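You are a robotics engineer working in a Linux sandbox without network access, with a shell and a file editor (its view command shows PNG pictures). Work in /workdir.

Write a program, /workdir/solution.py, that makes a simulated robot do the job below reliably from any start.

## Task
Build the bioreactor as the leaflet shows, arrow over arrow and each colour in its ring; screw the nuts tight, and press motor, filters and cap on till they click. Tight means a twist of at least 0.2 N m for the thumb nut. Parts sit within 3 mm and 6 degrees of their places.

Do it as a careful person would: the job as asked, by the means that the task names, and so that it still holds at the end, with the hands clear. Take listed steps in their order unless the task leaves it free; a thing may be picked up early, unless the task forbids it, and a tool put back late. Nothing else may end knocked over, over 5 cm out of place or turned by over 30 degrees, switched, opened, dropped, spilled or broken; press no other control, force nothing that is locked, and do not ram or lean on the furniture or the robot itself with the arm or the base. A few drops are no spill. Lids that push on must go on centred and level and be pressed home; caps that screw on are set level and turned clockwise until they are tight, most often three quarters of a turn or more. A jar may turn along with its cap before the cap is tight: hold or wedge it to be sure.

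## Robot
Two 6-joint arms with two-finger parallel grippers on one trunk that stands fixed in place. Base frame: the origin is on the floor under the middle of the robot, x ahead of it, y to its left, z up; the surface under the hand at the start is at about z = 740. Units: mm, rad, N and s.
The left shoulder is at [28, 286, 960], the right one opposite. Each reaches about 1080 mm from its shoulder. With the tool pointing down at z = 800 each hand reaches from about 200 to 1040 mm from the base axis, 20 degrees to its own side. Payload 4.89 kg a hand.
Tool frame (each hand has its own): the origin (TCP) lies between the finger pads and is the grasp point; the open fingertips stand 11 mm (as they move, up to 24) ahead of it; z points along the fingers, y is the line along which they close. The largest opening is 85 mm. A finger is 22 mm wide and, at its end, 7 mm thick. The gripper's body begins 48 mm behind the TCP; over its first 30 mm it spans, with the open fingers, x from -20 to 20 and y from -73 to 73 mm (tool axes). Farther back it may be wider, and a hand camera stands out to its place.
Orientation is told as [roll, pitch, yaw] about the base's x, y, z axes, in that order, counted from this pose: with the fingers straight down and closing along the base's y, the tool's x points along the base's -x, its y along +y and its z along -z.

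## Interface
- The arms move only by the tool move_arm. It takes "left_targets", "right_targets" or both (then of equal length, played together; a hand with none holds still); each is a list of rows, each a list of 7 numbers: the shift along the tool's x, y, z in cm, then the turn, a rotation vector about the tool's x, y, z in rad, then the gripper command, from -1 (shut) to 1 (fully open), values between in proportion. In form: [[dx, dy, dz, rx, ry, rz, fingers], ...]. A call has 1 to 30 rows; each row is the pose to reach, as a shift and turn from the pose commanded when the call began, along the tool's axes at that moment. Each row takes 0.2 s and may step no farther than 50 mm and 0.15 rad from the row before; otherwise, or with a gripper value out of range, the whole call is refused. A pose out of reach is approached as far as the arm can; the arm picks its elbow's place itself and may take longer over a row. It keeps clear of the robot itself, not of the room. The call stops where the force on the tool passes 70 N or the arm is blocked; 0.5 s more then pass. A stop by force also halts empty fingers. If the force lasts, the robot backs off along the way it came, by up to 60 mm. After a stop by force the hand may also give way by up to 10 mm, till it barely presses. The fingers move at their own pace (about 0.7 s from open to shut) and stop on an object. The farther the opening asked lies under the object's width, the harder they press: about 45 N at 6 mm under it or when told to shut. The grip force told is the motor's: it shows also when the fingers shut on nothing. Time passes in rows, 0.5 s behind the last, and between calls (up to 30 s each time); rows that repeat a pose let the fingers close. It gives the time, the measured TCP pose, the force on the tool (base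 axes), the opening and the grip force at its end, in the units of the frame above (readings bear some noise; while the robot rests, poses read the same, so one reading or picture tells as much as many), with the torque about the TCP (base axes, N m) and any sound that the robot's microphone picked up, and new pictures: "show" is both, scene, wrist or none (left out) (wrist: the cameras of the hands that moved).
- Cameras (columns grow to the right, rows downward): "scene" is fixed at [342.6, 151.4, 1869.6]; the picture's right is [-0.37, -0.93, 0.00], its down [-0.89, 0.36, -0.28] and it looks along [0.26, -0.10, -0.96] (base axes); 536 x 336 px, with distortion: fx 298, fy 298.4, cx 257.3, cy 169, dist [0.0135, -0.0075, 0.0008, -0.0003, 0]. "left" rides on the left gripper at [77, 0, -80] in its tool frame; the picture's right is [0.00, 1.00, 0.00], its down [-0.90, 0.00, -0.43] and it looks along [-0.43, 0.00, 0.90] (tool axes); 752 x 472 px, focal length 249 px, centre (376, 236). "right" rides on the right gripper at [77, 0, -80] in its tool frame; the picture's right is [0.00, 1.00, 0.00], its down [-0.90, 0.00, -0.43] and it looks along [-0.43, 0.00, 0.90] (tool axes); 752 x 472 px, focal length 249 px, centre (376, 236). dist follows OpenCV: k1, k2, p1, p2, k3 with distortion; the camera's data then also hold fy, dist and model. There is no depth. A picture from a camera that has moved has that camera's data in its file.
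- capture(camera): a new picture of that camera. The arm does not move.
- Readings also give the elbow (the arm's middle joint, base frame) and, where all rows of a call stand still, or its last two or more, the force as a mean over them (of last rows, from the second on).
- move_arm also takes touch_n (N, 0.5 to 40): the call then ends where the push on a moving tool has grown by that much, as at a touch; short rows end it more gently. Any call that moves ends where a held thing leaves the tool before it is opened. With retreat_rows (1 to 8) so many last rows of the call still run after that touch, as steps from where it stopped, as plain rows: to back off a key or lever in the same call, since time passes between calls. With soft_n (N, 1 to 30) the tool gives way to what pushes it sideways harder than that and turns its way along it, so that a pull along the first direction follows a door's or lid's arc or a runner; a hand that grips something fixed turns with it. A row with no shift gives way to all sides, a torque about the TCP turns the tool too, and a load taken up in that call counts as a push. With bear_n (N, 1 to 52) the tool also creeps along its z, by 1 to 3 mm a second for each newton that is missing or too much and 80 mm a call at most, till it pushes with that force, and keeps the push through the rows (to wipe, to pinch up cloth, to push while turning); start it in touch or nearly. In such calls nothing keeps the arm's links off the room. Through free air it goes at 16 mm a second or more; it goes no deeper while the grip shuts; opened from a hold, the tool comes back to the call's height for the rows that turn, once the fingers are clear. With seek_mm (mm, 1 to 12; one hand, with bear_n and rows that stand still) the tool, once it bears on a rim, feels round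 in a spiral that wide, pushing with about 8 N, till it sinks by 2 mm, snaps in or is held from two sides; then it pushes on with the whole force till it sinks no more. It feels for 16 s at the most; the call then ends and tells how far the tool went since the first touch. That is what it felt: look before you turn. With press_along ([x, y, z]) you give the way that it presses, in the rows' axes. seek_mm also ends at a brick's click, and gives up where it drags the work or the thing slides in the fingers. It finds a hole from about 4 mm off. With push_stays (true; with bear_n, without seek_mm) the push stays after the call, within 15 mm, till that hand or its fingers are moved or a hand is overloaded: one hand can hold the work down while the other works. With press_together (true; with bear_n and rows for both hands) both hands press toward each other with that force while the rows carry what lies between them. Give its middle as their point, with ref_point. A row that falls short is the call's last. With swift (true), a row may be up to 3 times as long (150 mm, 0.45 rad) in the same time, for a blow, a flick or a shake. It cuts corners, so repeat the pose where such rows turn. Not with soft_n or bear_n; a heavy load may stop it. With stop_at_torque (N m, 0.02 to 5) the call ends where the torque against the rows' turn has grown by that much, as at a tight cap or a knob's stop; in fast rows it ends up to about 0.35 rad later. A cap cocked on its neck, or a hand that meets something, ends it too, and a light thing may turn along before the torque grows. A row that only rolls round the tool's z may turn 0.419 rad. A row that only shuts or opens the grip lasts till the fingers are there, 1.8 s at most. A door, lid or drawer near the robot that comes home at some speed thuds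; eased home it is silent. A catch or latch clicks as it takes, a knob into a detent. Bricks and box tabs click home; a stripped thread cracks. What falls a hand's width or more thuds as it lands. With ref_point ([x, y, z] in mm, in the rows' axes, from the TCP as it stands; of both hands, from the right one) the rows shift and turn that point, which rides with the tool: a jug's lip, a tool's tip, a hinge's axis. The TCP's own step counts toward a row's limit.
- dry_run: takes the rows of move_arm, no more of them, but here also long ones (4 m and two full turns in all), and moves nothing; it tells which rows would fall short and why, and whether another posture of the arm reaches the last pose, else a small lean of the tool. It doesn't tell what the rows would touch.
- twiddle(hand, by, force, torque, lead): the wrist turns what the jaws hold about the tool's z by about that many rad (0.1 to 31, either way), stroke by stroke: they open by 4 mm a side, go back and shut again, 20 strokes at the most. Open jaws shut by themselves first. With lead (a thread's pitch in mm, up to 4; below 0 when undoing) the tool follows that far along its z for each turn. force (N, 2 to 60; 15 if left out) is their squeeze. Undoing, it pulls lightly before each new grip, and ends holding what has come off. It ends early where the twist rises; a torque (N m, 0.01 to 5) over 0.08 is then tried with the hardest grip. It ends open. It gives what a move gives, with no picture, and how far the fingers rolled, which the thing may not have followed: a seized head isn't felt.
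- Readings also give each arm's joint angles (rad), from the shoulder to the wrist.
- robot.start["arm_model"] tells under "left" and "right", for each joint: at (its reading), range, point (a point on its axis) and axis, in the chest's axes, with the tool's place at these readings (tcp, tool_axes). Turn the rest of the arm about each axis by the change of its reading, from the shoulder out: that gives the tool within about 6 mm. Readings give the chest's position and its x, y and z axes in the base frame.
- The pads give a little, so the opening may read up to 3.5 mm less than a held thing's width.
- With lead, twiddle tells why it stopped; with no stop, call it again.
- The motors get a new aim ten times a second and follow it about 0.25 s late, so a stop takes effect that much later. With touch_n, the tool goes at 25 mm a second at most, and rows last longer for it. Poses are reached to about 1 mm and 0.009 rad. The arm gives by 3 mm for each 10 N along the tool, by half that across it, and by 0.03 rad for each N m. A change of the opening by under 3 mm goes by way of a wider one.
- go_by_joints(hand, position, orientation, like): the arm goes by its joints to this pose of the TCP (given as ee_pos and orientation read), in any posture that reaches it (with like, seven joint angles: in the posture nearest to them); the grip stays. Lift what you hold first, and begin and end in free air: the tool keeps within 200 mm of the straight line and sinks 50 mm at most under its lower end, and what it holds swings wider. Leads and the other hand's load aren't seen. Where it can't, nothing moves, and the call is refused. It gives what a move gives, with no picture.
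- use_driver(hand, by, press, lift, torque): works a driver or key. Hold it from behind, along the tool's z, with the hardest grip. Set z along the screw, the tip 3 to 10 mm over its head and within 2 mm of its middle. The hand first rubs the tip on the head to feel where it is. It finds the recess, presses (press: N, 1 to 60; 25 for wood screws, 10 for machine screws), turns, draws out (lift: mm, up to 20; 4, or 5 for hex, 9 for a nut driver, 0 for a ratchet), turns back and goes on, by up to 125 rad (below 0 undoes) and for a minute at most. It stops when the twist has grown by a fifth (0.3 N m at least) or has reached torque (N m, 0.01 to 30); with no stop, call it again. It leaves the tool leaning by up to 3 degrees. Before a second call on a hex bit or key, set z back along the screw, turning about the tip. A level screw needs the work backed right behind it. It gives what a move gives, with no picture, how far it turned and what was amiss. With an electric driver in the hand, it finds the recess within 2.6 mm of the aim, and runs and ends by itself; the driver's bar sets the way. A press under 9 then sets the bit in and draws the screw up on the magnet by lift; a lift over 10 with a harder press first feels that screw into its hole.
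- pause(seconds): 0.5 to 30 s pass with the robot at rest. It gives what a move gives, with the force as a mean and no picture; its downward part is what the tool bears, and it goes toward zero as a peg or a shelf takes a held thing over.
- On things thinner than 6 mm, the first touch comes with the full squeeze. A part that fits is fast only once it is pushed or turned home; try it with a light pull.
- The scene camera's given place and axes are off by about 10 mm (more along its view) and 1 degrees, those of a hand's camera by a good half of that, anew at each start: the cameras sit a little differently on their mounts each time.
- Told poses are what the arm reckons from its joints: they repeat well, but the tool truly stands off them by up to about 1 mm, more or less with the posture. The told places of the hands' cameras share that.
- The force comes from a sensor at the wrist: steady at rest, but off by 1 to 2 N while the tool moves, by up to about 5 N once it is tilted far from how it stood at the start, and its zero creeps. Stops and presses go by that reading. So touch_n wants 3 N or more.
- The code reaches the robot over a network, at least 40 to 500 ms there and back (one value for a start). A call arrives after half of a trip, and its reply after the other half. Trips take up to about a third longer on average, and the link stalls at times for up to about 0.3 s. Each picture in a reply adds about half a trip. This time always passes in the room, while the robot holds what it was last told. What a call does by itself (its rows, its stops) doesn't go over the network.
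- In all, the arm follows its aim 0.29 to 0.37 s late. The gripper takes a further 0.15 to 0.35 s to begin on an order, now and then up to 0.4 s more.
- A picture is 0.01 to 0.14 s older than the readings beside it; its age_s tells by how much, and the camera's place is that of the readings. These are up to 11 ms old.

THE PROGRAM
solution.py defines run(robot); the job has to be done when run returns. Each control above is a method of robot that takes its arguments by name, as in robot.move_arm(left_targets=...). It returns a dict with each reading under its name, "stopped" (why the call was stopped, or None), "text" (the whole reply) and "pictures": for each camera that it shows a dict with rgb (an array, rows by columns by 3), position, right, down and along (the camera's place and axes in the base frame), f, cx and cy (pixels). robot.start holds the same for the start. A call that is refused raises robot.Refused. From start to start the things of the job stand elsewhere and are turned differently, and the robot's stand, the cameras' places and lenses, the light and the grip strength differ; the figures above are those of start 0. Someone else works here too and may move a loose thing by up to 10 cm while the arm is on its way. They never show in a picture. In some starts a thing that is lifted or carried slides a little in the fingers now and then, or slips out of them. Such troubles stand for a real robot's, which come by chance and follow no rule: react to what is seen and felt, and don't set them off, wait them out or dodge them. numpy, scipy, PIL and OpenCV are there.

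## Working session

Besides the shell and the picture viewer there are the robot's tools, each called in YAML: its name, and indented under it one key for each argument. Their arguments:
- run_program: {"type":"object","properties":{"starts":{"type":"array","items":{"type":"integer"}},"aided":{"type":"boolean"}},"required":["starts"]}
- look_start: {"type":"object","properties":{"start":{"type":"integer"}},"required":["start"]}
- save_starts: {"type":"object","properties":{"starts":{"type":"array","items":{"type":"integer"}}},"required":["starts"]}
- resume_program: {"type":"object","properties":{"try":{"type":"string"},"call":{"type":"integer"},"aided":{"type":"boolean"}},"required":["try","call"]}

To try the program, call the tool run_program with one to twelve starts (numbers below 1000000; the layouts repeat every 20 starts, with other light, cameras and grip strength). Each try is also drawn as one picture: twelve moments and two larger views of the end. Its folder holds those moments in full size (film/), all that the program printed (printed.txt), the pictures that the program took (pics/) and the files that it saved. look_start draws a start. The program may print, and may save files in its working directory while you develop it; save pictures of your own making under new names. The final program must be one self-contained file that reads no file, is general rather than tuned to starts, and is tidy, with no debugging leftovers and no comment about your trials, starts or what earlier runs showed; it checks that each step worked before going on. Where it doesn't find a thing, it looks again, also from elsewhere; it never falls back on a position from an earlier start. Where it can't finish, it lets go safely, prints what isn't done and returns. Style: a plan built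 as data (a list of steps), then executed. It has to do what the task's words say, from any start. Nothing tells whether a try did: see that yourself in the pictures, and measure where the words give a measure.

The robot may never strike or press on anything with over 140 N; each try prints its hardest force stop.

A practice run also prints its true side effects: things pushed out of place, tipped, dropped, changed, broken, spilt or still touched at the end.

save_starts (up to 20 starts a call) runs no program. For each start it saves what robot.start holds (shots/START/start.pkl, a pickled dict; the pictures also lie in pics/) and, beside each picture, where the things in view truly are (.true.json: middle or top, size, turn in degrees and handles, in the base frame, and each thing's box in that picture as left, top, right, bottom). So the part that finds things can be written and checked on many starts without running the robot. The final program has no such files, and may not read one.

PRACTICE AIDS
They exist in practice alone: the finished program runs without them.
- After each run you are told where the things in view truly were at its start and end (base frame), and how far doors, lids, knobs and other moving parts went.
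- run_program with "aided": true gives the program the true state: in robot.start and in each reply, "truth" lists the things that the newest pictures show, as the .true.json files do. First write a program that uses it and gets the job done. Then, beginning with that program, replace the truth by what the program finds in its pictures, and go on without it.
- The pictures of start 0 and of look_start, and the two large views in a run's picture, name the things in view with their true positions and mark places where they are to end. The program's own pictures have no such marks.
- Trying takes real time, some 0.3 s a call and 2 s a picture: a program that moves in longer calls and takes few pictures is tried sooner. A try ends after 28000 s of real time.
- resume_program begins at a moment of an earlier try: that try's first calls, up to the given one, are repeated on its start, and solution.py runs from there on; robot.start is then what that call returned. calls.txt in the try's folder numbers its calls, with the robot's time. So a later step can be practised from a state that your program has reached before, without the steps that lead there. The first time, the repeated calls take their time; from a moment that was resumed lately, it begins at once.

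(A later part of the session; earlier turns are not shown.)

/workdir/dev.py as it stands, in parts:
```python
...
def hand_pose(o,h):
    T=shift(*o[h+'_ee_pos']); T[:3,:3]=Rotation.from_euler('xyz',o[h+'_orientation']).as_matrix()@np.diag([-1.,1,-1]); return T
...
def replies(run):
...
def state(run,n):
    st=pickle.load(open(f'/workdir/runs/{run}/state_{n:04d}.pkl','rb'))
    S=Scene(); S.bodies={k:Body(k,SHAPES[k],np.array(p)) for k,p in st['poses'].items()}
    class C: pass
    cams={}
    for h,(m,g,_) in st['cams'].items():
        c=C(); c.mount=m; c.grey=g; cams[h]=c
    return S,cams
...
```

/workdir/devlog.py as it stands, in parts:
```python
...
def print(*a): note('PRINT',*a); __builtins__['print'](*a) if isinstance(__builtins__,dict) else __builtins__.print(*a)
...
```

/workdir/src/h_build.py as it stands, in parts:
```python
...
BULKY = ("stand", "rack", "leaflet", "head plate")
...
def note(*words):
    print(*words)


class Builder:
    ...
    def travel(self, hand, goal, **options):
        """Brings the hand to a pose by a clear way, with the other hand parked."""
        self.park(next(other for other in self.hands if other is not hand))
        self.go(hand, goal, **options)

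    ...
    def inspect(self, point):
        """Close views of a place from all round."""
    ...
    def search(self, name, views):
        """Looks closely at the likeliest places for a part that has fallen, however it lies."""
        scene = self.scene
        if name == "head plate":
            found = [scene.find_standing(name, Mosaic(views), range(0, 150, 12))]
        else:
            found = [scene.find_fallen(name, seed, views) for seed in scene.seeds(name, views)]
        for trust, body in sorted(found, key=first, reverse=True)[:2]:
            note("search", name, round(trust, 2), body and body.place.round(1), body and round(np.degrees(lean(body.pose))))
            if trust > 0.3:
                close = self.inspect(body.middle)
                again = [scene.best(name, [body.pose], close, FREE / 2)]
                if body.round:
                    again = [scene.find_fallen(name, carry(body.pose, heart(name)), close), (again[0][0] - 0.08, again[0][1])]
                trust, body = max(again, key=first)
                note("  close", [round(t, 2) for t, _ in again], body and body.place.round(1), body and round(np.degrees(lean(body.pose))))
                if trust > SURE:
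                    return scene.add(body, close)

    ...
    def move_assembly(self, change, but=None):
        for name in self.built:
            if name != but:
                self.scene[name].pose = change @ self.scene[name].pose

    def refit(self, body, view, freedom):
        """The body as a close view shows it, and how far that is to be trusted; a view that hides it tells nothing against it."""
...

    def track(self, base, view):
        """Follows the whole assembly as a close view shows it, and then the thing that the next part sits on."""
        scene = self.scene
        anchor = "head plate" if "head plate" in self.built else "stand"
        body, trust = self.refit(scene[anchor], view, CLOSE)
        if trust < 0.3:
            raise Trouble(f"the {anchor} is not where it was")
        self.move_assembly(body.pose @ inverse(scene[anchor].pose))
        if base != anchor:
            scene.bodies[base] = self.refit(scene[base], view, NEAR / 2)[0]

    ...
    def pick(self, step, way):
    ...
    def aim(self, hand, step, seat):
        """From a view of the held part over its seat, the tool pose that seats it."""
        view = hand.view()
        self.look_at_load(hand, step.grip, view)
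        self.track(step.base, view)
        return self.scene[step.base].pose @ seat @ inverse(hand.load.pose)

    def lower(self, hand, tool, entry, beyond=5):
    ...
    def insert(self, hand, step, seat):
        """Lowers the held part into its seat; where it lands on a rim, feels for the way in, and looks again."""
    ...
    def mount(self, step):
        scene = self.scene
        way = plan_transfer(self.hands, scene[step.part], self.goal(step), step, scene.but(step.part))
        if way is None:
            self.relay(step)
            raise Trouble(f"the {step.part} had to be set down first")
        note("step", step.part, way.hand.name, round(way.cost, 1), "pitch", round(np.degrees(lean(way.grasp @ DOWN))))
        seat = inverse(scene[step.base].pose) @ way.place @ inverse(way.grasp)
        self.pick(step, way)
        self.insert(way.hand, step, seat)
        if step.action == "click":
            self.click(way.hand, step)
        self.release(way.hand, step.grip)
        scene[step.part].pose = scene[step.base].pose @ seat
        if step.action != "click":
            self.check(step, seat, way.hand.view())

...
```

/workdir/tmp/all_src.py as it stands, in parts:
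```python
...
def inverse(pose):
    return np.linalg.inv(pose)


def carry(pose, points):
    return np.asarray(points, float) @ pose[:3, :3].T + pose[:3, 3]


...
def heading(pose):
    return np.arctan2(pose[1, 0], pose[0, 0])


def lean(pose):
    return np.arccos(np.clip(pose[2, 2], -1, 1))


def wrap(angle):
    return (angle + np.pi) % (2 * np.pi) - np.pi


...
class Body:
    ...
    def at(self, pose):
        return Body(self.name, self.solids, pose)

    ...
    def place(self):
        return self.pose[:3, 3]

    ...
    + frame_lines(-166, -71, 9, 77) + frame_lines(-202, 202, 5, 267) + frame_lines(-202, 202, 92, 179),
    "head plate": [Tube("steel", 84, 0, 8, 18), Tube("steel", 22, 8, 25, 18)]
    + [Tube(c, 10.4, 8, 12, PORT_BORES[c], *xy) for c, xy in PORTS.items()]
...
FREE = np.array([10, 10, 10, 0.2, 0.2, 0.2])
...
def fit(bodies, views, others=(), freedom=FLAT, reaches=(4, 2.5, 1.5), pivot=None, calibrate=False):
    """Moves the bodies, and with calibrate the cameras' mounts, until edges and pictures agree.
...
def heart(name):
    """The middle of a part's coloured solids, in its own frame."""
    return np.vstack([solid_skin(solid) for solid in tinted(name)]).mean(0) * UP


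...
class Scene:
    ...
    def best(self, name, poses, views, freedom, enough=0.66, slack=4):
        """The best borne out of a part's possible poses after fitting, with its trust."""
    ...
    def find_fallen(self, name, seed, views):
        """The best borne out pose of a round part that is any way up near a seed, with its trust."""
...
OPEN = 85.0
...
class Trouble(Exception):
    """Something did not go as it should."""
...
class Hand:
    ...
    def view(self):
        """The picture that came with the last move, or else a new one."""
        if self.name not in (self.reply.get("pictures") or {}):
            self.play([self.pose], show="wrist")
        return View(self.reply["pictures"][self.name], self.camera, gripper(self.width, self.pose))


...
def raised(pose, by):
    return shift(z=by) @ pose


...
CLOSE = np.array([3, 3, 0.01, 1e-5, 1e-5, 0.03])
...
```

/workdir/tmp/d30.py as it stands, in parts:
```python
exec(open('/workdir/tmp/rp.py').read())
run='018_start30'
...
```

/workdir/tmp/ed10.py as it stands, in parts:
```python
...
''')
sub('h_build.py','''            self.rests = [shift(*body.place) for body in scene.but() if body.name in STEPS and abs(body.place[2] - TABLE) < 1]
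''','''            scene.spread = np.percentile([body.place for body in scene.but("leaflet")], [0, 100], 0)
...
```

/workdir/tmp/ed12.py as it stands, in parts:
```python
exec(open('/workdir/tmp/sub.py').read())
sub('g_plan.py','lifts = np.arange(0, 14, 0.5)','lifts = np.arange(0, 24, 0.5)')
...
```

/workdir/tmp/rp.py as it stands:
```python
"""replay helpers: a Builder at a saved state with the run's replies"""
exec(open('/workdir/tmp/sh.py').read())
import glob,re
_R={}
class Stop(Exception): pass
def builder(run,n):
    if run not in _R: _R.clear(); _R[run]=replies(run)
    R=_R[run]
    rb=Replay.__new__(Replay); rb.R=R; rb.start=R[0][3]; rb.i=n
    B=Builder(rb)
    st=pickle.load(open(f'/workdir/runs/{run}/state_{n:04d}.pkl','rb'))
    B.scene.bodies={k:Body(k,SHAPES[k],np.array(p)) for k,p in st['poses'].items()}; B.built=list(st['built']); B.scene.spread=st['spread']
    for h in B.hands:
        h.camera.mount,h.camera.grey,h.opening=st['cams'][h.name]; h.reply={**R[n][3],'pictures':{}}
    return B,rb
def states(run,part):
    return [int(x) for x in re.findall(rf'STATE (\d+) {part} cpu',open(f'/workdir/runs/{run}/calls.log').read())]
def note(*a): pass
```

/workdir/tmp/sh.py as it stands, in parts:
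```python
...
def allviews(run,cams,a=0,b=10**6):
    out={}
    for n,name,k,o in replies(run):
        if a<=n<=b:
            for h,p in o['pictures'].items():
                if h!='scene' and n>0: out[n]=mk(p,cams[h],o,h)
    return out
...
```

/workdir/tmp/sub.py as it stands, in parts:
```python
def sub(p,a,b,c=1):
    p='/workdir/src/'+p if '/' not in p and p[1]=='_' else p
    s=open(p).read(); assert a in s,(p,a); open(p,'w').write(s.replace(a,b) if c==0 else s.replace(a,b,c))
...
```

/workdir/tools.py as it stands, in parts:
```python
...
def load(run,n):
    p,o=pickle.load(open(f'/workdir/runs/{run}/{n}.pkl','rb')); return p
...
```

```bash
cd /workdir; cat dev.py | head -60; cat > tmp/hp.py <<'E'
exec(open('/workdir/tmp/rp.py').read())
runs=sys.argv[1:]
for run in runs:
    log=open(f'/workdir/runs/{run}/calls.log').read().split('\n')
    n0=states(run,'head plate')[0]; n1=states(run,'nut 1')[0]
    S,cams=state(run,n0); S1,_=state(run,n1)
    # calls of interest
    i=next(k for k,l in enumerate(log) if f'STATE {n0} head plate' in l)
    nums=[]
    last=None
    for l in log[i:]:
        m=re.match(r'#(\d+) ',l)
        if m: last=int(m.group(1))
        if '>> in hand' in l: nums.append(last)
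        if len(nums)==2: break
    V=allviews(run,cams,n0,n1)
    seat=hand_pose([r for r in replies(run) if r[0]==n1-2][0][3],'left' if V[n1].camera is cams['left'] else 'right') if False else None
    out=[]
    final=S1['head plate'].pose
    for name,fr in (('now',CLOSE),('fix',np.array([3,3,.01,1e-5,1e-5,1e-5])),('mid',np.array([3,3,.01,1e-5,1e-5,1e-3])),('none',None)):
        st=S['stand'].at(S['stand'].pose)
        for k,h in zip(nums,(36,27)):
            plate=S1['head plate'].at(raised(final,h))
            oth=[b for n,b in S.bodies.items() if n not in('stand','head plate')]+[plate]
            if fr is not None: fit([st],[V[k]],oth,fr,(5,3,2,1.5))
        d=(st.place-final[:3,3])[:2]
        out.append(f"{name} {d[0]:5.2f} {d[1]:5.2f} {72*wrap(heading(st.pose)-heading(final)):5.2f}")
    print(run,' | '.join(out),flush=True)
E
timeout 560 python3 tmp/hp.py $(ls runs | grep -E '^01[78]')
```

```text
import glob,sys,pickle,os
sys.path.insert(0,'/workdir')
import tools as TL
_src=''.join(open(f).read() for f in sorted(glob.glob('/workdir/src/*.py')))
open('/workdir/tmp/all_src.py','w').write(_src)
exec(compile(_src,'/workdir/tmp/all_src.py','exec'))
np.set_printoptions(precision=2,suppress=True,linewidth=170)
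MOUNT=np.eye(4); MOUNT[:3,3]=[77,0,-80]
_a=np.arcsin(0.43); MOUNT[:3,:3]=np.array([[0,1,0],[-np.cos(_a),0,-np.sin(_a)],[-np.sin(_a),0,np.cos(_a)]]).T
def hand_pose(o,h):
    T=shift(*o[h+'_ee_pos']); T[:3,:3]=Rotation.from_euler('xyz',o[h+'_orientation']).as_matrix()@np.diag([-1.,1,-1]); return T
def mk(p,cam,o,h): return View(p,cam,gripper(o[h+'_gripper_width'],hand_pose(o,h)))
def dm(c):
    T=inverse(MOUNT)@c.mount; return np.r_[T[:3,3],1000*rotvec(T)]
def draw(v,bodies,others=(),s=3,box=None,pad=15):
    E=[visible_edges(b,v,others)[1] for b in bodies]
    U=np.vstack(E)
    if box is None:
        if not len(U): return np.zeros((50,50,3),np.uint8)
        lo=np.maximum(U.min(0)-pad,0).astype(int); hi=(U.max(0)+pad).astype(int); box=(*lo,*hi)
    im=v.rgb[box[1]:box[3],box[0]:box[2],::-1]
    if s<0: s=-s/max(im.shape[:2])
    im=cv2.resize((255*(im/255.)**0.8).astype(np.uint8),None,fx=s,fy=s,interpolation=cv2.INTER_CUBIC)
    for u in U:
        q=(u-box[:2]+0.5)*s-0.5; cv2.circle(im,(int(round(q[0])),int(round(q[1]))),1,(255,255,0),-1)
    return im
def show(b): return f"{b.name}: {b.place} yaw {np.degrees(heading(b.pose)):.2f} lean {np.degrees(lean(b.pose)):.2f}"
def replies(run):
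    out=[]
    with open(f'/workdir/runs/{run}/replies.pkl','rb') as f:
        while True:
            try: n,name,k,o=pickle.load(f)
            except EOFError: break
            for p in o['pictures'].values(): p['rgb']=cv2.imdecode(p['rgb'],1)
            out.append((n,name,k,o))
    return out
class Replay:
    """Fake robot that plays back a run's replies."""
    Refused=ValueError
    def __init__(s,run):
        s.R=replies(run); s.start=s.R[0][3]; s.i=0
    def __getattr__(s,name):
        def call(**k):
            s.i+=1; return s.R[s.i][3]
        return call
def state(run,n):
    st=pickle.load(open(f'/workdir/runs/{run}/state_{n:04d}.pkl','rb'))
    S=Scene(); S.bodies={k:Body(k,SHAPES[k],np.array(p)) for k,p in st['poses'].items()}
    class C: pass
    cams={}
    for h,(m,g,_) in st['cams'].items():
        c=C(); c.mount=m; c.grey=g; cams[h]=c
    return S,cams
def viewof(R,n,cams):
    o=[r for r in R if r[0]==n][0][3]; h=[c for c in o['pictures'] if c!='scene'][0]
    return mk(o['pictures'][h],cams[h],o,h)
def poseof(R,n,h): return hand_pose([r for r in R if r[0]==n][0][3],h)
017_start28 now -0.53  0.95  0.34 | fix -0.53  0.95  0.34 | mid -0.53  0.95  0.34 | none -0.53  0.95  0.34
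017_start31 now  0.37  1.20  0.16 | fix  0.37  1.20  0.16 | mid  0.37  1.20  0.16 | none  0.37  1.20  0.16
017_start34 now -0.48 -0.71 -0.46 | fix -0.48 -0.71 -0.46 | mid -0.48 -0.71 -0.46 | none -0.48 -0.71 -0.46
017_start35 now -0.77  1.16 -0.04 | fix -0.77  1.16 -0.04 | mid -0.77  1.16 -0.04 | none -0.77  1.16 -0.04
017_start36 now  0.03 -0.39  0.09 | fix  0.03 -0.39  0.09 | mid  0.03 -0.39  0.09 | none  0.03 -0.39  0.09
017_start37 now -0.86 -0.35 -0.09 | fix -0.86 -0.35 -0.09 | mid -0.86 -0.35 -0.09 | none -0.86 -0.35 -0.09
017_start38 now  0.14  0.31 -0.10 | fix  0.14  0.31 -0.10 | mid  0.14  0.31 -0.10 | none  0.14  0.31 -0.10
017_start39 now -0.45  0.08 -0.59 | fix -0.45  0.08 -0.59 | mid -0.45  0.08 -0.59 | none -0.45  0.08 -0.59
018_start20 now -1.18 -0.06 -0.18 | fix -1.18 -0.06 -0.18 | mid -1.18 -0.06 -0.18 | none -1.18 -0.06 -0.18
018_start21 now  0.41  0.55 -0.05 | fix  0.41  0.55 -0.05 | mid  0.41  0.55 -0.05 | none  0.41  0.55 -0.05
018_start22 now -0.38 -0.16 -0.16 | fix -0.38 -0.16 -0.16 | mid -0.38 -0.16 -0.16 | none -0.38 -0.16 -0.16
018_start25 now -0.46 -0.80  0.17 | fix -0.46 -0.80  0.17 | mid -0.46 -0.80  0.17 | none -0.46 -0.80  0.17
018_start26 now  0.33  0.08  0.17 | fix  0.33  0.08  0.17 | mid  0.33  0.08  0.17 | none  0.33  0.08  0.17
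018_start27 now  0.82  0.84  0.09 | fix  0.82  0.84  0.09 | mid  0.82  0.84  0.09 | none  0.82  0.84  0.09
018_start29 now  0.07  0.83 -0.91 | fix  0.07  0.83 -0.91 | mid  0.07  0.83 -0.91 | none  0.07  0.83 -0.91
018_start30 now -1.02  1.96  0.12 | fix -1.02  1.96  0.12 | mid -1.02  1.96  0.12 | none -1.02  1.96  0.12
018_start32 now -0.37 -0.48 -0.48 | fix -0.37 -0.48 -0.48 | mid -0.37 -0.48 -0.48 | none -0.37 -0.48 -0.48
018_start33 now -0.12 -0.16  0.76 | fix -0.12 -0.16  0.76 | mid -0.12 -0.16  0.76 | none -0.12 -0.16  0.76
018_start34 now  0.08 -0.67 -0.90 | fix  0.08 -0.67 -0.90 | mid  0.08 -0.67 -0.90 | none  0.08 -0.67 -0.90
018_start39 now  0.11 -0.07 -0.30 | fix  0.11 -0.07 -0.30 | mid  0.11 -0.07 -0.30 | none  0.11 -0.07 -0.30
```

```bash
cd /workdir; sed -i "s/if '>> in hand' in l/if ' in hand ' in l/" tmp/hp.py; timeout 560 python3 tmp/hp.py $(ls runs | grep -E '^01[78]')
```

```text
017_start28 now  0.66 -0.54  0.14 | fix  0.89 -0.38  0.34 | mid  0.89 -0.38  0.34 | none -0.53  0.95  0.34
017_start31 now  1.19 -0.38  0.39 | fix  0.91 -0.62  0.16 | mid  0.91 -0.62  0.16 | none  0.37  1.20  0.16
017_start34 now  1.72 -1.40  0.58 | fix -0.07 -0.64 -0.46 | mid -0.05 -0.64 -0.45 | none -0.48 -0.71 -0.46
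017_start35 now  0.12 -0.56  0.22 | fix -0.12 -0.77 -0.04 | mid -0.12 -0.77 -0.04 | none -0.77  1.16 -0.04
017_start36 now  0.48  0.07 -0.09 | fix  0.25  0.28  0.09 | mid  0.27  0.23  0.07 | none  0.03 -0.39  0.09
017_start37 now -0.26  0.02  0.03 | fix -0.15  0.08 -0.09 | mid -0.18  0.07 -0.07 | none -0.86 -0.35 -0.09
017_start38 now  0.45 -0.33  0.04 | fix  0.30 -0.33 -0.10 | mid  0.30 -0.32 -0.09 | none  0.14  0.31 -0.10
017_start39 now  0.23  0.54 -0.23 | fix -0.44  0.43 -0.59 | mid -0.43  0.43 -0.58 | none -0.45  0.08 -0.59
018_start20 now  0.73  0.73 -0.03 | fix  0.90  0.61 -0.18 | mid  0.90  0.61 -0.18 | none -1.18 -0.06 -0.18
018_start21 now  0.50 -0.61 -0.00 | fix  0.46 -0.65 -0.05 | mid  0.46 -0.65 -0.05 | none  0.41  0.55 -0.05
018_start22 now -0.15  0.18 -0.22 | fix -0.21  0.17 -0.16 | mid -0.19  0.18 -0.17 | none -0.38 -0.16 -0.16
018_start25 now -0.20 -0.39  0.06 | fix -0.25 -0.48  0.17 | mid -0.25 -0.47  0.16 | none -0.46 -0.80  0.17
018_start26 now -0.34  0.42  0.35 | fix -0.03  0.30  0.17 | mid -0.04  0.31  0.17 | none  0.33  0.08  0.17
018_start27 now -0.28 -0.38  0.13 | fix -0.32 -0.36  0.09 | mid -0.31 -0.36  0.09 | none  0.82  0.84  0.09
018_start29 now -0.07  0.23 -0.15 | fix -1.04  1.31 -0.91 | mid -1.02  1.29 -0.90 | none  0.07  0.83 -0.91
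018_start30 now -5.15  2.49 -2.44 | fix -0.52  0.64  0.12 | mid -0.52  0.64  0.12 | none -1.02  1.96  0.12
018_start32 now  0.17  0.09 -0.48 | fix  0.17  0.09 -0.48 | mid  0.17  0.10 -0.48 | none -0.37 -0.48 -0.48
018_start33 now  0.18 -0.10  0.46 | fix -0.33 -0.07  0.76 | mid -0.31 -0.07  0.74 | none -0.12 -0.16  0.76
018_start34 now  0.90 -1.04 -0.02 | fix -0.61 -0.40 -0.90 | mid -0.60 -0.41 -0.89 | none  0.08 -0.67 -0.90
018_start39 now -0.04 -0.31 -0.29 | fix -0.04 -0.31 -0.30 | mid -0.03 -0.30 -0.29 | none  0.11 -0.07 -0.30
```

```bash
cd /workdir; cp -r src tmp/src_018; cat > tmp/e1.py <<'E'
exec(open('/workdir/tmp/sub.py').read())
sub('h_build.py','''        for trust, body in sorted(found, key=first, reverse=True)[:2]:
            note("search", name, round(trust, 2), body and body.place.round(1), body and round(np.degrees(lean(body.pose))))
            if trust > 0.3:
                close = self.inspect(body.middle)
                again = [scene.best(name, [body.pose], close, FREE / 2)]
                if body.round:
                    again = [scene.find_fallen(name, carry(body.pose, heart(name)), close), (again[0][0] - 0.08, again[0][1])]
                trust, body = max(again, key=first)
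''','''        for promise, guess in sorted(found, key=first, reverse=True)[:2]:
            note("search", name, round(promise, 2), guess and guess.place.round(1), guess and round(np.degrees(lean(guess.pose))))
            if promise > 0.3:
                close = self.inspect(guess.middle)
                trust, body = scene.best(name, [guess.pose], close, FREE / 2)
                again = [(trust, body)]
                if guess.round:
                    trust, body = max(scene.find_fallen(name, carry(guess.pose, heart(name)), close), (trust - 0.08, body), key=first)
                if body and np.linalg.norm(body.place - guess.place) < 4:
                    trust = max(trust, (trust + promise) / 2)  # the hand's shadow dulls a part in close views
''')
sub('h_build.py','''    def track(self, base, view):
        """Follows the whole assembly as a close view shows it, and then the thing that the next part sits on."""
        scene = self.scene
        anchor = "head plate" if "head plate" in self.built else "stand"
        body, trust = self.refit(scene[anchor], view, CLOSE)
        if trust < 0.3:
            raise Trouble(f"the {anchor} is not where it was")
        self.move_assembly(body.pose @ inverse(scene[anchor].pose))
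        if base != anchor:
''','''    def track(self, base, view, follow=True):
        """Finds the assembly in a close view; follows it, and then the thing that the next part sits on."""
        scene = self.scene
        anchor = "head plate" if "head plate" in self.built else "stand"
        body, trust = self.refit(scene[anchor], view, CLOSE)
        if trust < 0.3:
            raise Trouble(f"the {anchor} is not where it was")
        if follow:
            self.move_assembly(body.pose @ inverse(scene[anchor].pose))
        if base != anchor:
''')
sub('h_build.py','''        self.track(step.base, view)
        return self.scene[step.base].pose @ seat @ inverse(hand.load.pose)
''','''        self.track(step.base, view, follow=step.part not in BULKY)
        return self.scene[step.base].pose @ seat @ inverse(hand.load.pose)
''')
sub('h_build.py','''        self.pick(step, way)
        self.insert(way.hand, step, seat)
''','''        if step.part in BULKY:  # it will hide its seat, so the hand looks at that beforehand
            way.hand.opening = OPEN
            self.travel(way.hand, raised(way.place, step.entry + 7), show="wrist")
            self.track(step.base, way.hand.view())
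        self.pick(step, way)
        self.insert(way.hand, step, seat)
''')
E
python3 tmp/e1.py; python3 mk.py wall=2400 "until=nut 1"
```

```text
(no output)
```

run_program:
  starts: [28,31,34,35,38,20,21,29,30,22,27,33]

```text
start 28: the program ran to its end; ended at 522 s after 150 calls; force stops 0; side effects: none; picture: runs/019_start28/film.png
truly, at the start (base frame, mm): bioreactor stand middle [762.0, 15.0, 809.0], turned -90.0 degrees; base bottle middle [630.0, -266.0, 776.0], turned -170.0 degrees; antifoam bottle middle [557.0, -129.0, 776.0], turned 34.0 degrees; glucose bottle middle [605.0, -365.0, 776.0], turned -87.0 degrees; culture vessel middle [601.0, 426.0, 785.0], turned -82.0 degrees; vessel gasket middle [591.0, 230.0, 746.0], turned -13.0 degrees; head plate middle [776.0, 387.0, 753.0], turned 0.0 degrees; acidity probe middle [791.0, -205.0, 827.0], turned -90.0 degrees; oxygen probe middle [791.0, -255.0, 827.0], turned -90.0 degrees; temperature probe middle [791.0, -305.0, 827.0], turned -90.0 degrees; gas sparger middle [791.0, -355.0, 820.0], turned -90.0 degrees; sampling pipe middle [839.0, -355.0, 826.0], turned -90.0 degrees; exhaust condenser middle [839.0, -300.0, 869.0], turned -90.0 degrees; stirrer shaft middle [958.0, -168.0, 804.0], turned 57.0 degrees; thumb nut middle [739.0, 189.0, 748.0], turned -18.0 degrees; thumb nut middle [930.0, -45.0, 748.0], turned 146.0 degrees
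truly, at the end (base frame, mm): bioreactor stand middle [762.0, 15.0, 809.0], turned -90.0 degrees; base bottle middle [712.0, -80.0, 800.0], turned -140.0 degrees; antifoam bottle middle [760.0, -80.0, 800.0], turned 14.0 degrees; glucose bottle middle [808.0, -81.0, 800.0], turned -67.0 degrees; culture vessel middle [761.0, 46.0, 809.0], turned -122.0 degrees; vessel gasket middle [761.0, 47.0, 852.0], turned -14.0 degrees; head plate middle [760.0, 45.0, 870.0], turned -90.0 degrees; acidity probe middle [791.0, -205.0, 827.0], turned -90.0 degrees; oxygen probe middle [791.0, -255.0, 827.0], turned -90.0 degrees; temperature probe middle [791.0, -305.0, 827.0], turned -90.0 degrees; gas sparger middle [791.0, -355.0, 820.0], turned -90.0 degrees; sampling pipe middle [839.0, -355.0, 826.0], turned -90.0 degrees; exhaust condenser middle [839.0, -300.0, 869.0], turned -90.0 degrees; stirrer shaft middle [958.0, -168.0, 804.0], turned 57.0 degrees; thumb nut middle [739.0, 189.0, 748.0], turned -18.0 degrees; thumb nut middle [930.0, -45.0, 748.0], turned 146.0 degrees
gasket: the gasket is not where it was

start 31: the program ran to its end; ended at 286 s after 88 calls; force stops 0; side effects: none; picture: runs/019_start31/film.png
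truly, at the start (base frame, mm): bioreactor stand middle [675.0, 16.0, 809.0], turned -91.0 degrees; base bottle middle [508.0, -196.0, 776.0], turned 42.0 degrees; antifoam bottle middle [447.0, 53.0, 776.0], turned 136.0 degrees; glucose bottle middle [494.0, -407.0, 776.0], turned -40.0 degrees; culture vessel middle [469.0, 493.0, 785.0], turned -92.0 degrees; vessel gasket middle [660.0, 253.0, 746.0], turned 67.0 degrees; head plate middle [640.0, 456.0, 753.0], turned 4.0 degrees; acidity probe middle [665.0, -232.0, 827.0], turned -85.0 degrees; oxygen probe middle [669.0, -282.0, 827.0], turned -85.0 degrees; temperature probe middle [673.0, -331.0, 827.0], turned -85.0 degrees; gas sparger middle [677.0, -381.0, 820.0], turned -85.0 degrees; sampling pipe middle [725.0, -377.0, 826.0], turned -85.0 degrees; exhaust condenser middle [720.0, -322.0, 869.0], turned -85.0 degrees; stirrer shaft middle [670.0, -180.0, 813.0], turned 114.0 degrees; thumb nut middle [454.0, 242.0, 748.0], turned -58.0 degrees; thumb nut middle [494.0, -44.0, 748.0], turned 7.0 degrees
truly, at the end (base frame, mm): bioreactor stand middle [675.0, 16.0, 809.0], turned -91.0 degrees; base bottle middle [624.0, -79.0, 800.0], turned 61.0 degrees; antifoam bottle middle [673.0, -79.0, 800.0], turned 135.0 degrees; glucose bottle middle [721.0, -81.0, 800.0], turned -10.0 degrees; culture vessel middle [674.0, 46.0, 809.0], turned -122.0 degrees; head plate middle [674.0, 46.0, 870.0], turned -91.0 degrees; acidity probe middle [665.0, -232.0, 827.0], turned -85.0 degrees; oxygen probe middle [669.0, -282.0, 827.0], turned -85.0 degrees; temperature probe middle [673.0, -331.0, 827.0], turned -85.0 degrees; gas sparger middle [677.0, -381.0, 820.0], turned -85.0 degrees; sampling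 pipe middle [725.0, -377.0, 826.0], turned -85.0 degrees; exhaust condenser middle [720.0, -322.0, 869.0], turned -85.0 degrees; stirrer shaft middle [670.0, -180.0, 813.0], turned 114.0 degrees; thumb nut middle [454.0, 242.0, 748.0], turned -58.0 degrees; thumb nut middle [494.0, -44.0, 748.0], turned 7.0 degrees; thumb nut middle [491.0, 125.0, 748.0], turned 65.0 degrees

start 34: the program ran to its end; ended at 287 s after 85 calls; force stops 0; side effects: none; picture: runs/019_start34/film.png
truly, at the start (base frame, mm): bioreactor stand middle [712.0, 34.0, 809.0], turned 86.0 degrees; base bottle middle [547.0, -162.0, 776.0], turned 59.0 degrees; antifoam bottle middle [500.0, 54.0, 776.0], turned -173.0 degrees; glucose bottle middle [567.0, -298.0, 776.0], turned -74.0 degrees; culture vessel middle [579.0, 464.0, 785.0], turned -78.0 degrees; vessel gasket middle [567.0, 272.0, 746.0], turned 117.0 degrees; head plate middle [756.0, 350.0, 753.0], turned -90.0 degrees; acidity probe middle [733.0, -153.0, 827.0], turned -86.0 degrees; oxygen probe middle [737.0, -203.0, 827.0], turned -86.0 degrees; temperature probe middle [740.0, -253.0, 827.0], turned -86.0 degrees; gas sparger middle [743.0, -303.0, 820.0], turned -86.0 degrees; sampling pipe middle [791.0, -300.0, 826.0], turned -86.0 degrees; exhaust condenser middle [787.0, -245.0, 869.0], turned -86.0 degrees; stirrer shaft middle [509.0, -337.0, 804.0], turned -85.0 degrees; thumb nut middle [685.0, 199.0, 748.0], turned -119.0 degrees; thumb nut middle [452.0, -35.0, 748.0], turned 112.0 degrees
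truly, at the end (base frame, mm): bioreactor stand middle [712.0, 34.0, 809.0], turned 86.0 degrees; base bottle middle [768.0, 126.0, 800.0], turned 125.0 degrees; antifoam bottle middle [721.0, 130.0, 800.0], turned -156.0 degrees; glucose bottle middle [674.0, 133.0, 800.0], turned -68.0 degrees; culture vessel middle [711.0, 3.0, 809.0], turned -124.0 degrees; vessel gasket middle [711.0, 3.0, 852.0], turned 103.0 degrees; head plate middle [712.0, 4.0, 870.0], turned 86.0 degrees; acidity probe middle [733.0, -153.0, 827.0], turned -86.0 degrees; oxygen probe middle [737.0, -203.0, 827.0], turned -86.0 degrees; temperature probe middle [740.0, -253.0, 827.0], turned -86.0 degrees; gas sparger middle [743.0, -303.0, 820.0], turned -86.0 degrees; sampling pipe middle [791.0, -300.0, 826.0], turned -86.0 degrees; exhaust condenser middle [787.0, -245.0, 869.0], turned -86.0 degrees; stirrer shaft middle [509.0, -337.0, 804.0], turned -85.0 degrees; thumb nut middle [685.0, 199.0, 748.0], turned -119.0 degrees; thumb nut middle [452.0, -35.0, 748.0], turned 112.0 degrees

start 35: the program ran to its end; ended at 250 s after 83 calls; force stops 0; side effects: none; picture: runs/019_start35/film.png
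truly, at the start (base frame, mm): bioreactor stand middle [598.0, 22.0, 809.0], turned -88.0 degrees; base bottle middle [434.0, -183.0, 776.0], turned -175.0 degrees; antifoam bottle middle [810.0, -226.0, 776.0], turned -128.0 degrees; glucose bottle middle [386.0, -80.0, 776.0], turned -130.0 degrees; culture vessel middle [429.0, 383.0, 785.0], turned 162.0 degrees; vessel gasket middle [418.0, 227.0, 746.0], turned 88.0 degrees; head plate middle [634.0, 343.0, 753.0], turned -18.0 degrees; acidity probe middle [621.0, -175.0, 827.0], turned -94.0 degrees; oxygen probe middle [617.0, -225.0, 827.0], turned -94.0 degrees; temperature probe middle [613.0, -275.0, 827.0], turned -94.0 degrees; gas sparger middle [609.0, -324.0, 820.0], turned -94.0 degrees; sampling pipe middle [657.0, -328.0, 826.0], turned -94.0 degrees; exhaust condenser middle [661.0, -273.0, 869.0], turned -94.0 degrees; stirrer shaft middle [792.0, -376.0, 804.0], turned -147.0 degrees; thumb nut middle [468.0, -95.0, 748.0], turned 144.0 degrees; thumb nut middle [407.0, 68.0, 748.0], turned 178.0 degrees
truly, at the end (base frame, mm): bioreactor stand middle [598.0, 22.0, 809.0], turned -88.0 degrees; base bottle middle [551.0, -76.0, 800.0], turned -152.0 degrees; antifoam bottle middle [599.0, -74.0, 800.0], turned -126.0 degrees; glucose bottle middle [647.0, -73.0, 800.0], turned -148.0 degrees; culture vessel middle [596.0, 51.0, 809.0], turned 164.0 degrees; head plate middle [594.0, 52.0, 870.0], turned -88.0 degrees; acidity probe middle [621.0, -175.0, 827.0], turned -94.0 degrees; oxygen probe middle [617.0, -225.0, 827.0], turned -94.0 degrees; temperature probe middle [613.0, -275.0, 827.0], turned -94.0 degrees; gas sparger middle [609.0, -324.0, 820.0], turned -94.0 degrees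; sampling pipe middle [657.0, -328.0, 826.0], turned -94.0 degrees; exhaust condenser middle [661.0, -273.0, 869.0], turned -94.0 degrees; stirrer shaft middle [792.0, -376.0, 804.0], turned -147.0 degrees; thumb nut middle [468.0, -95.0, 748.0], turned 144.0 degrees; thumb nut middle [407.0, 68.0, 748.0], turned 178.0 degrees; thumb nut middle [547.0, 187.0, 748.0], turned -108.0 degrees

start 38: the program ran to its end; ended at 306 s after 83 calls; force stops 0; side effects: none; picture: runs/019_start38/film.png
truly, at the start (base frame, mm): bioreactor stand middle [670.0, -5.0, 809.0], turned -91.0 degrees; base bottle middle [513.0, -196.0, 776.0], turned 85.0 degrees; antifoam bottle middle [868.0, -212.0, 776.0], turned -33.0 degrees; glucose bottle middle [697.0, -497.0, 776.0], turned 129.0 degrees; culture vessel middle [500.0, 453.0, 785.0], turned -65.0 degrees; vessel gasket middle [467.0, 219.0, 746.0], turned -99.0 degrees; head plate middle [690.0, 306.0, 753.0], turned 3.0 degrees; acidity probe middle [681.0, -214.0, 827.0], turned -87.0 degrees; oxygen probe middle [684.0, -264.0, 827.0], turned -87.0 degrees; temperature probe middle [686.0, -313.0, 827.0], turned -87.0 degrees; gas sparger middle [688.0, -363.0, 820.0], turned -87.0 degrees; sampling pipe middle [736.0, -361.0, 826.0], turned -87.0 degrees; exhaust condenser middle [734.0, -306.0, 869.0], turned -87.0 degrees; stirrer shaft middle [444.0, -172.0, 804.0], turned -111.0 degrees; thumb nut middle [430.0, 80.0, 748.0], turned 157.0 degrees; thumb nut middle [516.0, -45.0, 748.0], turned 159.0 degrees
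truly, at the end (base frame, mm): bioreactor stand middle [670.0, -5.0, 809.0], turned -91.0 degrees; base bottle middle [619.0, -100.0, 800.0], turned 104.0 degrees; antifoam bottle middle [667.0, -100.0, 800.0], turned -44.0 degrees; glucose bottle middle [715.0, -102.0, 800.0], turned 158.0 degrees; culture vessel middle [669.0, 26.0, 809.0], turned -105.0 degrees; vessel gasket middle [669.0, 27.0, 852.0], turned -122.0 degrees; head plate middle [669.0, 25.0, 870.0], turned -91.0 degrees; acidity probe middle [681.0, -214.0, 827.0], turned -87.0 degrees; oxygen probe middle [684.0, -264.0, 827.0], turned -87.0 degrees; temperature probe middle [686.0, -313.0, 827.0], turned -87.0 degrees; gas sparger middle [688.0, -363.0, 820.0], turned -87.0 degrees; sampling pipe middle [736.0, -361.0, 826.0], turned -87.0 degrees; exhaust condenser middle [734.0, -306.0, 869.0], turned -87.0 degrees; stirrer shaft middle [444.0, -172.0, 804.0], turned -111.0 degrees; thumb nut middle [430.0, 80.0, 748.0], turned 157.0 degrees; thumb nut middle [516.0, -45.0, 748.0], turned 159.0 degrees

start 20: the program ran to its end; ended at 347 s after 102 calls; force stops 0; side effects: none; picture: runs/019_start20/film.png
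truly, at the start (base frame, mm): bioreactor stand middle [707.0, -41.0, 809.0], turned 12.0 degrees; base bottle middle [532.0, -232.0, 776.0], turned 20.0 degrees; antifoam bottle middle [661.0, -438.0, 776.0], turned 104.0 degrees; glucose bottle middle [696.0, -541.0, 776.0], turned 49.0 degrees; culture vessel middle [558.0, 380.0, 785.0], turned 147.0 degrees; vessel gasket middle [582.0, 165.0, 746.0], turned -102.0 degrees; head plate middle [759.0, 352.0, 753.0], turned -86.0 degrees; acidity probe middle [760.0, -240.0, 827.0], turned -89.0 degrees; oxygen probe middle [761.0, -290.0, 827.0], turned -89.0 degrees; temperature probe middle [762.0, -340.0, 827.0], turned -89.0 degrees; gas sparger middle [763.0, -390.0, 820.0], turned -89.0 degrees; sampling pipe middle [811.0, -389.0, 826.0], turned -89.0 degrees; exhaust condenser middle [810.0, -334.0, 869.0], turned -89.0 degrees; stirrer shaft middle [498.0, -301.0, 804.0], turned 167.0 degrees; thumb nut middle [473.0, 236.0, 748.0], turned 176.0 degrees; thumb nut middle [488.0, -86.0, 748.0], turned -98.0 degrees
truly, at the end (base frame, mm): bioreactor stand middle [707.0, -41.0, 809.0], turned 12.0 degrees; base bottle middle [811.0, -71.0, 800.0], turned -58.0 degrees; antifoam bottle middle [801.0, -23.0, 800.0], turned 136.0 degrees; glucose bottle middle [791.0, 25.0, 800.0], turned 162.0 degrees; culture vessel middle [678.0, -51.0, 809.0], turned 99.0 degrees; head plate middle [678.0, -50.0, 870.0], turned 12.0 degrees; acidity probe middle [760.0, -240.0, 827.0], turned -89.0 degrees; oxygen probe middle [761.0, -290.0, 827.0], turned -89.0 degrees; temperature probe middle [762.0, -340.0, 827.0], turned -89.0 degrees; gas sparger middle [763.0, -390.0, 820.0], turned -89.0 degrees; sampling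 pipe middle [811.0, -389.0, 826.0], turned -89.0 degrees; exhaust condenser middle [810.0, -334.0, 869.0], turned -89.0 degrees; stirrer shaft middle [498.0, -301.0, 804.0], turned 167.0 degrees; thumb nut middle [473.0, 236.0, 748.0], turned 176.0 degrees; thumb nut middle [488.0, -86.0, 748.0], turned -98.0 degrees; thumb nut middle [508.0, 11.0, 748.0], turned -113.0 degrees

start 21: the program ran to its end; ended at 324 s after 103 calls; force stops 0; side effects: none; picture: runs/019_start21/film.png
truly, at the start (base frame, mm): bioreactor stand middle [780.0, 17.0, 809.0], turned -88.0 degrees; base bottle middle [622.0, -78.0, 776.0], turned -101.0 degrees; antifoam bottle middle [717.0, -468.0, 776.0], turned 34.0 degrees; glucose bottle middle [613.0, -237.0, 776.0], turned 123.0 degrees; culture vessel middle [561.0, 437.0, 785.0], turned 102.0 degrees; vessel gasket middle [659.0, 232.0, 746.0], turned -87.0 degrees; head plate middle [752.0, 445.0, 753.0], turned 4.0 degrees; acidity probe middle [844.0, -177.0, 827.0], turned -76.0 degrees; oxygen probe middle [856.0, -226.0, 827.0], turned -76.0 degrees; temperature probe middle [868.0, -274.0, 827.0], turned -76.0 degrees; gas sparger middle [881.0, -323.0, 820.0], turned -76.0 degrees; sampling pipe middle [927.0, -311.0, 826.0], turned -76.0 degrees; exhaust condenser middle [914.0, -258.0, 869.0], turned -76.0 degrees; stirrer shaft middle [599.0, -313.0, 804.0], turned 37.0 degrees; thumb nut middle [849.0, 211.0, 748.0], turned -28.0 degrees; thumb nut middle [628.0, 12.0, 748.0], turned -111.0 degrees
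truly, at the end (base frame, mm): bioreactor stand middle [780.0, 17.0, 809.0], turned -88.0 degrees; base bottle middle [733.0, -80.0, 800.0], turned -86.0 degrees; antifoam bottle middle [781.0, -79.0, 800.0], turned 56.0 degrees; glucose bottle middle [829.0, -77.0, 800.0], turned 95.0 degrees; culture vessel middle [777.0, 47.0, 809.0], turned 64.0 degrees; head plate middle [776.0, 47.0, 870.0], turned -88.0 degrees; acidity probe middle [844.0, -177.0, 827.0], turned -76.0 degrees; oxygen probe middle [856.0, -226.0, 827.0], turned -76.0 degrees; temperature probe middle [868.0, -274.0, 827.0], turned -76.0 degrees; gas sparger middle [881.0, -323.0, 820.0], turned -76.0 degrees; sampling pipe middle [927.0, -311.0, 826.0], turned -76.0 degrees; exhaust condenser middle [914.0, -258.0, 869.0], turned -76.0 degrees; stirrer shaft middle [599.0, -313.0, 804.0], turned 37.0 degrees; thumb nut middle [849.0, 211.0, 748.0], turned -28.0 degrees; thumb nut middle [628.0, 12.0, 748.0], turned -111.0 degrees; thumb nut middle [519.0, 197.0, 748.0], turned 35.0 degrees
head plate: the head plate slipped

start 29: the program ran to its end; ended at 283 s after 85 calls; force stops 0; side effects: none; picture: runs/019_start29/film.png
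truly, at the start (base frame, mm): bioreactor stand middle [660.0, 73.0, 809.0], turned 21.0 degrees; base bottle middle [625.0, -432.0, 776.0], turned 25.0 degrees; antifoam bottle middle [508.0, -215.0, 776.0], turned -172.0 degrees; glucose bottle middle [598.0, -356.0, 776.0], turned 87.0 degrees; culture vessel middle [534.0, 583.0, 785.0], turned 154.0 degrees; vessel gasket middle [517.0, 292.0, 746.0], turned -90.0 degrees; head plate middle [700.0, 380.0, 753.0], turned -167.0 degrees; acidity probe middle [680.0, -163.0, 827.0], turned -91.0 degrees; oxygen probe middle [679.0, -213.0, 827.0], turned -91.0 degrees; temperature probe middle [679.0, -263.0, 827.0], turned -91.0 degrees; gas sparger middle [678.0, -313.0, 820.0], turned -91.0 degrees; sampling pipe middle [726.0, -313.0, 826.0], turned -91.0 degrees; exhaust condenser middle [727.0, -258.0, 869.0], turned -91.0 degrees; stirrer shaft middle [748.0, -415.0, 804.0], turned 5.0 degrees; thumb nut middle [476.0, 177.0, 748.0], turned 174.0 degrees; thumb nut middle [510.0, 441.0, 748.0], turned 94.0 degrees
truly, at the end (base frame, mm): bioreactor stand middle [660.0, 73.0, 809.0], turned 21.0 degrees; base bottle middle [766.0, 61.0, 800.0], turned 6.0 degrees; antifoam bottle middle [750.0, 106.0, 800.0], turned -141.0 degrees; glucose bottle middle [732.0, 151.0, 800.0], turned -162.0 degrees; culture vessel middle [633.0, 61.0, 809.0], turned 86.0 degrees; vessel gasket middle [633.0, 62.0, 852.0], turned -118.0 degrees; head plate middle [632.0, 60.0, 870.0], turned 22.0 degrees; acidity probe middle [680.0, -163.0, 827.0], turned -91.0 degrees; oxygen probe middle [679.0, -213.0, 827.0], turned -91.0 degrees; temperature probe middle [679.0, -263.0, 827.0], turned -91.0 degrees; gas sparger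 middle [678.0, -313.0, 820.0], turned -91.0 degrees; sampling pipe middle [726.0, -313.0, 826.0], turned -91.0 degrees; exhaust condenser middle [727.0, -258.0, 869.0], turned -91.0 degrees; stirrer shaft middle [748.0, -415.0, 804.0], turned 5.0 degrees; thumb nut middle [476.0, 177.0, 748.0], turned 174.0 degrees; thumb nut middle [510.0, 441.0, 748.0], turned 94.0 degrees

start 30: the program ran to its end; ended at 329 s after 85 calls; force stops 0; side effects: none; picture: runs/019_start30/film.png
truly, at the start (base frame, mm): bioreactor stand middle [814.0, 21.0, 809.0], turned 90.0 degrees; base bottle middle [855.0, -240.0, 776.0], turned 87.0 degrees; antifoam bottle middle [589.0, -416.0, 776.0], turned -14.0 degrees; glucose bottle middle [638.0, -554.0, 776.0], turned -42.0 degrees; culture vessel middle [632.0, 262.0, 785.0], turned -111.0 degrees; vessel gasket middle [632.0, -33.0, 746.0], turned 172.0 degrees; head plate middle [827.0, 283.0, 753.0], turned -177.0 degrees; acidity probe middle [829.0, -314.0, 827.0], turned -88.0 degrees; oxygen probe middle [830.0, -364.0, 827.0], turned -88.0 degrees; temperature probe middle [832.0, -414.0, 827.0], turned -88.0 degrees; gas sparger middle [833.0, -464.0, 820.0], turned -88.0 degrees; sampling pipe middle [881.0, -463.0, 826.0], turned -88.0 degrees; exhaust condenser middle [879.0, -408.0, 869.0], turned -88.0 degrees; stirrer shaft middle [946.0, -222.0, 804.0], turned -19.0 degrees; thumb nut middle [610.0, -218.0, 748.0], turned -71.0 degrees; thumb nut middle [673.0, -275.0, 748.0], turned -32.0 degrees
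truly, at the end (base frame, mm): bioreactor stand middle [814.0, 21.0, 809.0], turned 90.0 degrees; base bottle middle [864.0, 116.0, 800.0], turned -162.0 degrees; antifoam bottle middle [817.0, 117.0, 800.0], turned 27.0 degrees; glucose bottle middle [769.0, 116.0, 800.0], turned 8.0 degrees; culture vessel middle [816.0, -8.0, 809.0], turned -78.0 degrees; vessel gasket middle [816.0, -9.0, 852.0], turned 132.0 degrees; head plate middle [817.0, -9.0, 870.0], turned 90.0 degrees; acidity probe middle [829.0, -314.0, 827.0], turned -88.0 degrees; oxygen probe middle [830.0, -364.0, 827.0], turned -88.0 degrees; temperature probe middle [832.0, -414.0, 827.0], turned -88.0 degrees; gas sparger middle [833.0, -464.0, 820.0], turned -88.0 degrees; sampling pipe middle [881.0, -463.0, 826.0], turned -88.0 degrees; exhaust condenser middle [879.0, -408.0, 869.0], turned -88.0 degrees; stirrer shaft middle [946.0, -222.0, 804.0], turned -19.0 degrees; thumb nut middle [610.0, -218.0, 748.0], turned -71.0 degrees; thumb nut middle [673.0, -275.0, 748.0], turned -32.0 degrees

start 22: the program ran to its end; ended at 323 s after 103 calls; force stops 0; side effects: none; picture: runs/019_start22/film.png
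truly, at the start (base frame, mm): bioreactor stand middle [733.0, -39.0, 809.0], turned -84.0 degrees; base bottle middle [496.0, 50.0, 776.0], turned -120.0 degrees; antifoam bottle middle [627.0, -462.0, 776.0], turned 79.0 degrees; glucose bottle middle [502.0, -192.0, 776.0], turned -172.0 degrees; culture vessel middle [545.0, 365.0, 785.0], turned -90.0 degrees; vessel gasket middle [553.0, 221.0, 746.0], turned -88.0 degrees; head plate middle [739.0, 266.0, 753.0], turned -96.0 degrees; acidity probe middle [741.0, -255.0, 827.0], turned -90.0 degrees; oxygen probe middle [741.0, -305.0, 827.0], turned -90.0 degrees; temperature probe middle [741.0, -355.0, 827.0], turned -90.0 degrees; gas sparger middle [741.0, -405.0, 820.0], turned -90.0 degrees; sampling pipe middle [789.0, -405.0, 826.0], turned -90.0 degrees; exhaust condenser middle [789.0, -350.0, 869.0], turned -90.0 degrees; stirrer shaft middle [861.0, -253.0, 804.0], turned -140.0 degrees; thumb nut middle [555.0, -57.0, 748.0], turned 64.0 degrees; thumb nut middle [579.0, 63.0, 748.0], turned -46.0 degrees
truly, at the end (base frame, mm): bioreactor stand middle [733.0, -39.0, 809.0], turned -84.0 degrees; base bottle middle [693.0, -139.0, 800.0], turned -124.0 degrees; antifoam bottle middle [741.0, -134.0, 800.0], turned 104.0 degrees; glucose bottle middle [789.0, -131.0, 800.0], turned -176.0 degrees; culture vessel middle [729.0, -10.0, 809.0], turned -123.0 degrees; head plate middle [728.0, -10.0, 870.0], turned -84.0 degrees; acidity probe middle [741.0, -255.0, 827.0], turned -90.0 degrees; oxygen probe middle [741.0, -305.0, 827.0], turned -90.0 degrees; temperature probe middle [741.0, -355.0, 827.0], turned -90.0 degrees; gas sparger middle [741.0, -405.0, 820.0], turned -90.0 degrees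; sampling pipe middle [789.0, -405.0, 826.0], turned -90.0 degrees; exhaust condenser middle [789.0, -350.0, 869.0], turned -90.0 degrees; stirrer shaft middle [861.0, -253.0, 804.0], turned -140.0 degrees; thumb nut middle [555.0, -57.0, 748.0], turned 64.0 degrees; thumb nut middle [579.0, 63.0, 748.0], turned -46.0 degrees; thumb nut middle [585.0, -6.0, 748.0], turned 96.0 degrees
head plate: the head plate slipped

start 27: the program ran to its end; ended at 261 s after 84 calls; force stops 0; side effects: none; picture: runs/019_start27/film.png
truly, at the start (base frame, mm): bioreactor stand middle [723.0, 20.0, 809.0], turned -87.0 degrees; base bottle middle [579.0, -341.0, 776.0], turned 170.0 degrees; antifoam bottle middle [596.0, -481.0, 776.0], turned 164.0 degrees; glucose bottle middle [517.0, -297.0, 776.0], turned -1.0 degrees; culture vessel middle [544.0, 463.0, 785.0], turned -92.0 degrees; vessel gasket middle [540.0, 278.0, 746.0], turned -163.0 degrees; head plate middle [754.0, 304.0, 753.0], turned 73.0 degrees; acidity probe middle [833.0, -220.0, 827.0], turned -76.0 degrees; oxygen probe middle [845.0, -269.0, 827.0], turned -76.0 degrees; temperature probe middle [858.0, -317.0, 827.0], turned -75.0 degrees; gas sparger middle [870.0, -365.0, 820.0], turned -75.0 degrees; sampling pipe middle [917.0, -353.0, 826.0], turned -75.0 degrees; exhaust condenser middle [903.0, -300.0, 869.0], turned -75.0 degrees; stirrer shaft middle [873.0, -79.0, 804.0], turned -39.0 degrees; thumb nut middle [533.0, -186.0, 748.0], turned -156.0 degrees; thumb nut middle [523.0, 103.0, 748.0], turned -16.0 degrees
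truly, at the end (base frame, mm): bioreactor stand middle [723.0, 20.0, 809.0], turned -87.0 degrees; base bottle middle [678.0, -79.0, 800.0], turned -148.0 degrees; antifoam bottle middle [727.0, -77.0, 800.0], turned -174.0 degrees; glucose bottle middle [774.0, -74.0, 800.0], turned 13.0 degrees; culture vessel middle [720.0, 49.0, 809.0], turned -130.0 degrees; vessel gasket middle [721.0, 49.0, 852.0], turned 170.0 degrees; head plate middle [720.0, 49.0, 870.0], turned -87.0 degrees; acidity probe middle [833.0, -220.0, 827.0], turned -76.0 degrees; oxygen probe middle [845.0, -269.0, 827.0], turned -76.0 degrees; temperature probe middle [858.0, -317.0, 827.0], turned -75.0 degrees; gas sparger middle [870.0, -365.0, 820.0], turned -75.0 degrees; sampling pipe middle [917.0, -353.0, 826.0], turned -75.0 degrees; exhaust condenser middle [903.0, -300.0, 869.0], turned -75.0 degrees; stirrer shaft middle [873.0, -79.0, 804.0], turned -39.0 degrees; thumb nut middle [533.0, -186.0, 748.0], turned -156.0 degrees; thumb nut middle [523.0, 103.0, 748.0], turned -16.0 degrees

start 33: the program ran to its end; ended at 576 s after 163 calls; force stops 0; side effects: none; picture: runs/019_start33/film.png
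truly, at the start (base frame, mm): bioreactor stand middle [762.0, -135.0, 809.0], turned -90.0 degrees; base bottle middle [561.0, -544.0, 776.0], turned -85.0 degrees; antifoam bottle middle [591.0, -157.0, 776.0], turned 157.0 degrees; glucose bottle middle [633.0, -562.0, 776.0], turned -17.0 degrees; culture vessel middle [581.0, 311.0, 785.0], turned 153.0 degrees; vessel gasket middle [603.0, 73.0, 746.0], turned -92.0 degrees; head plate middle [786.0, 198.0, 753.0], turned 180.0 degrees; acidity probe middle [760.0, -381.0, 827.0], turned -88.0 degrees; oxygen probe middle [762.0, -431.0, 827.0], turned -88.0 degrees; temperature probe middle [763.0, -481.0, 827.0], turned -88.0 degrees; gas sparger middle [765.0, -531.0, 820.0], turned -88.0 degrees; sampling pipe middle [813.0, -530.0, 826.0], turned -88.0 degrees; exhaust condenser middle [811.0, -475.0, 869.0], turned -88.0 degrees; stirrer shaft middle [627.0, -275.0, 804.0], turned -140.0 degrees; thumb nut middle [872.0, 41.0, 748.0], turned -48.0 degrees; thumb nut middle [719.0, 37.0, 748.0], turned 5.0 degrees
truly, at the end (base frame, mm): bioreactor stand middle [762.0, -135.0, 809.0], turned -90.0 degrees; base bottle middle [712.0, -231.0, 800.0], turned -107.0 degrees; antifoam bottle middle [760.0, -231.0, 800.0], turned 146.0 degrees; glucose bottle middle [808.0, -230.0, 800.0], turned 13.0 degrees; culture vessel middle [761.0, -105.0, 809.0], turned 122.0 degrees; vessel gasket middle [761.0, -105.0, 852.0], turned -103.0 degrees; head plate middle [761.0, -105.0, 870.0], turned -90.0 degrees; acidity probe middle [760.0, -381.0, 827.0], turned -88.0 degrees; oxygen probe middle [762.0, -431.0, 827.0], turned -88.0 degrees; temperature probe middle [763.0, -481.0, 827.0], turned -88.0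 degrees; gas sparger middle [765.0, -531.0, 820.0], turned -88.0 degrees; sampling pipe middle [813.0, -530.0, 826.0], turned -88.0 degrees; exhaust condenser middle [811.0, -475.0, 869.0], turned -88.0 degrees; stirrer shaft middle [627.0, -275.0, 804.0], turned -140.0 degrees; thumb nut middle [719.0, 37.0, 748.0], turned 5.0 degrees; thumb nut middle [558.0, -298.0, 748.0], turned -174.0 degrees
blue bottle: the blue bottle slipped
blue bottle: the blue bottle had to be set down first
gasket: the gasket slipped
```

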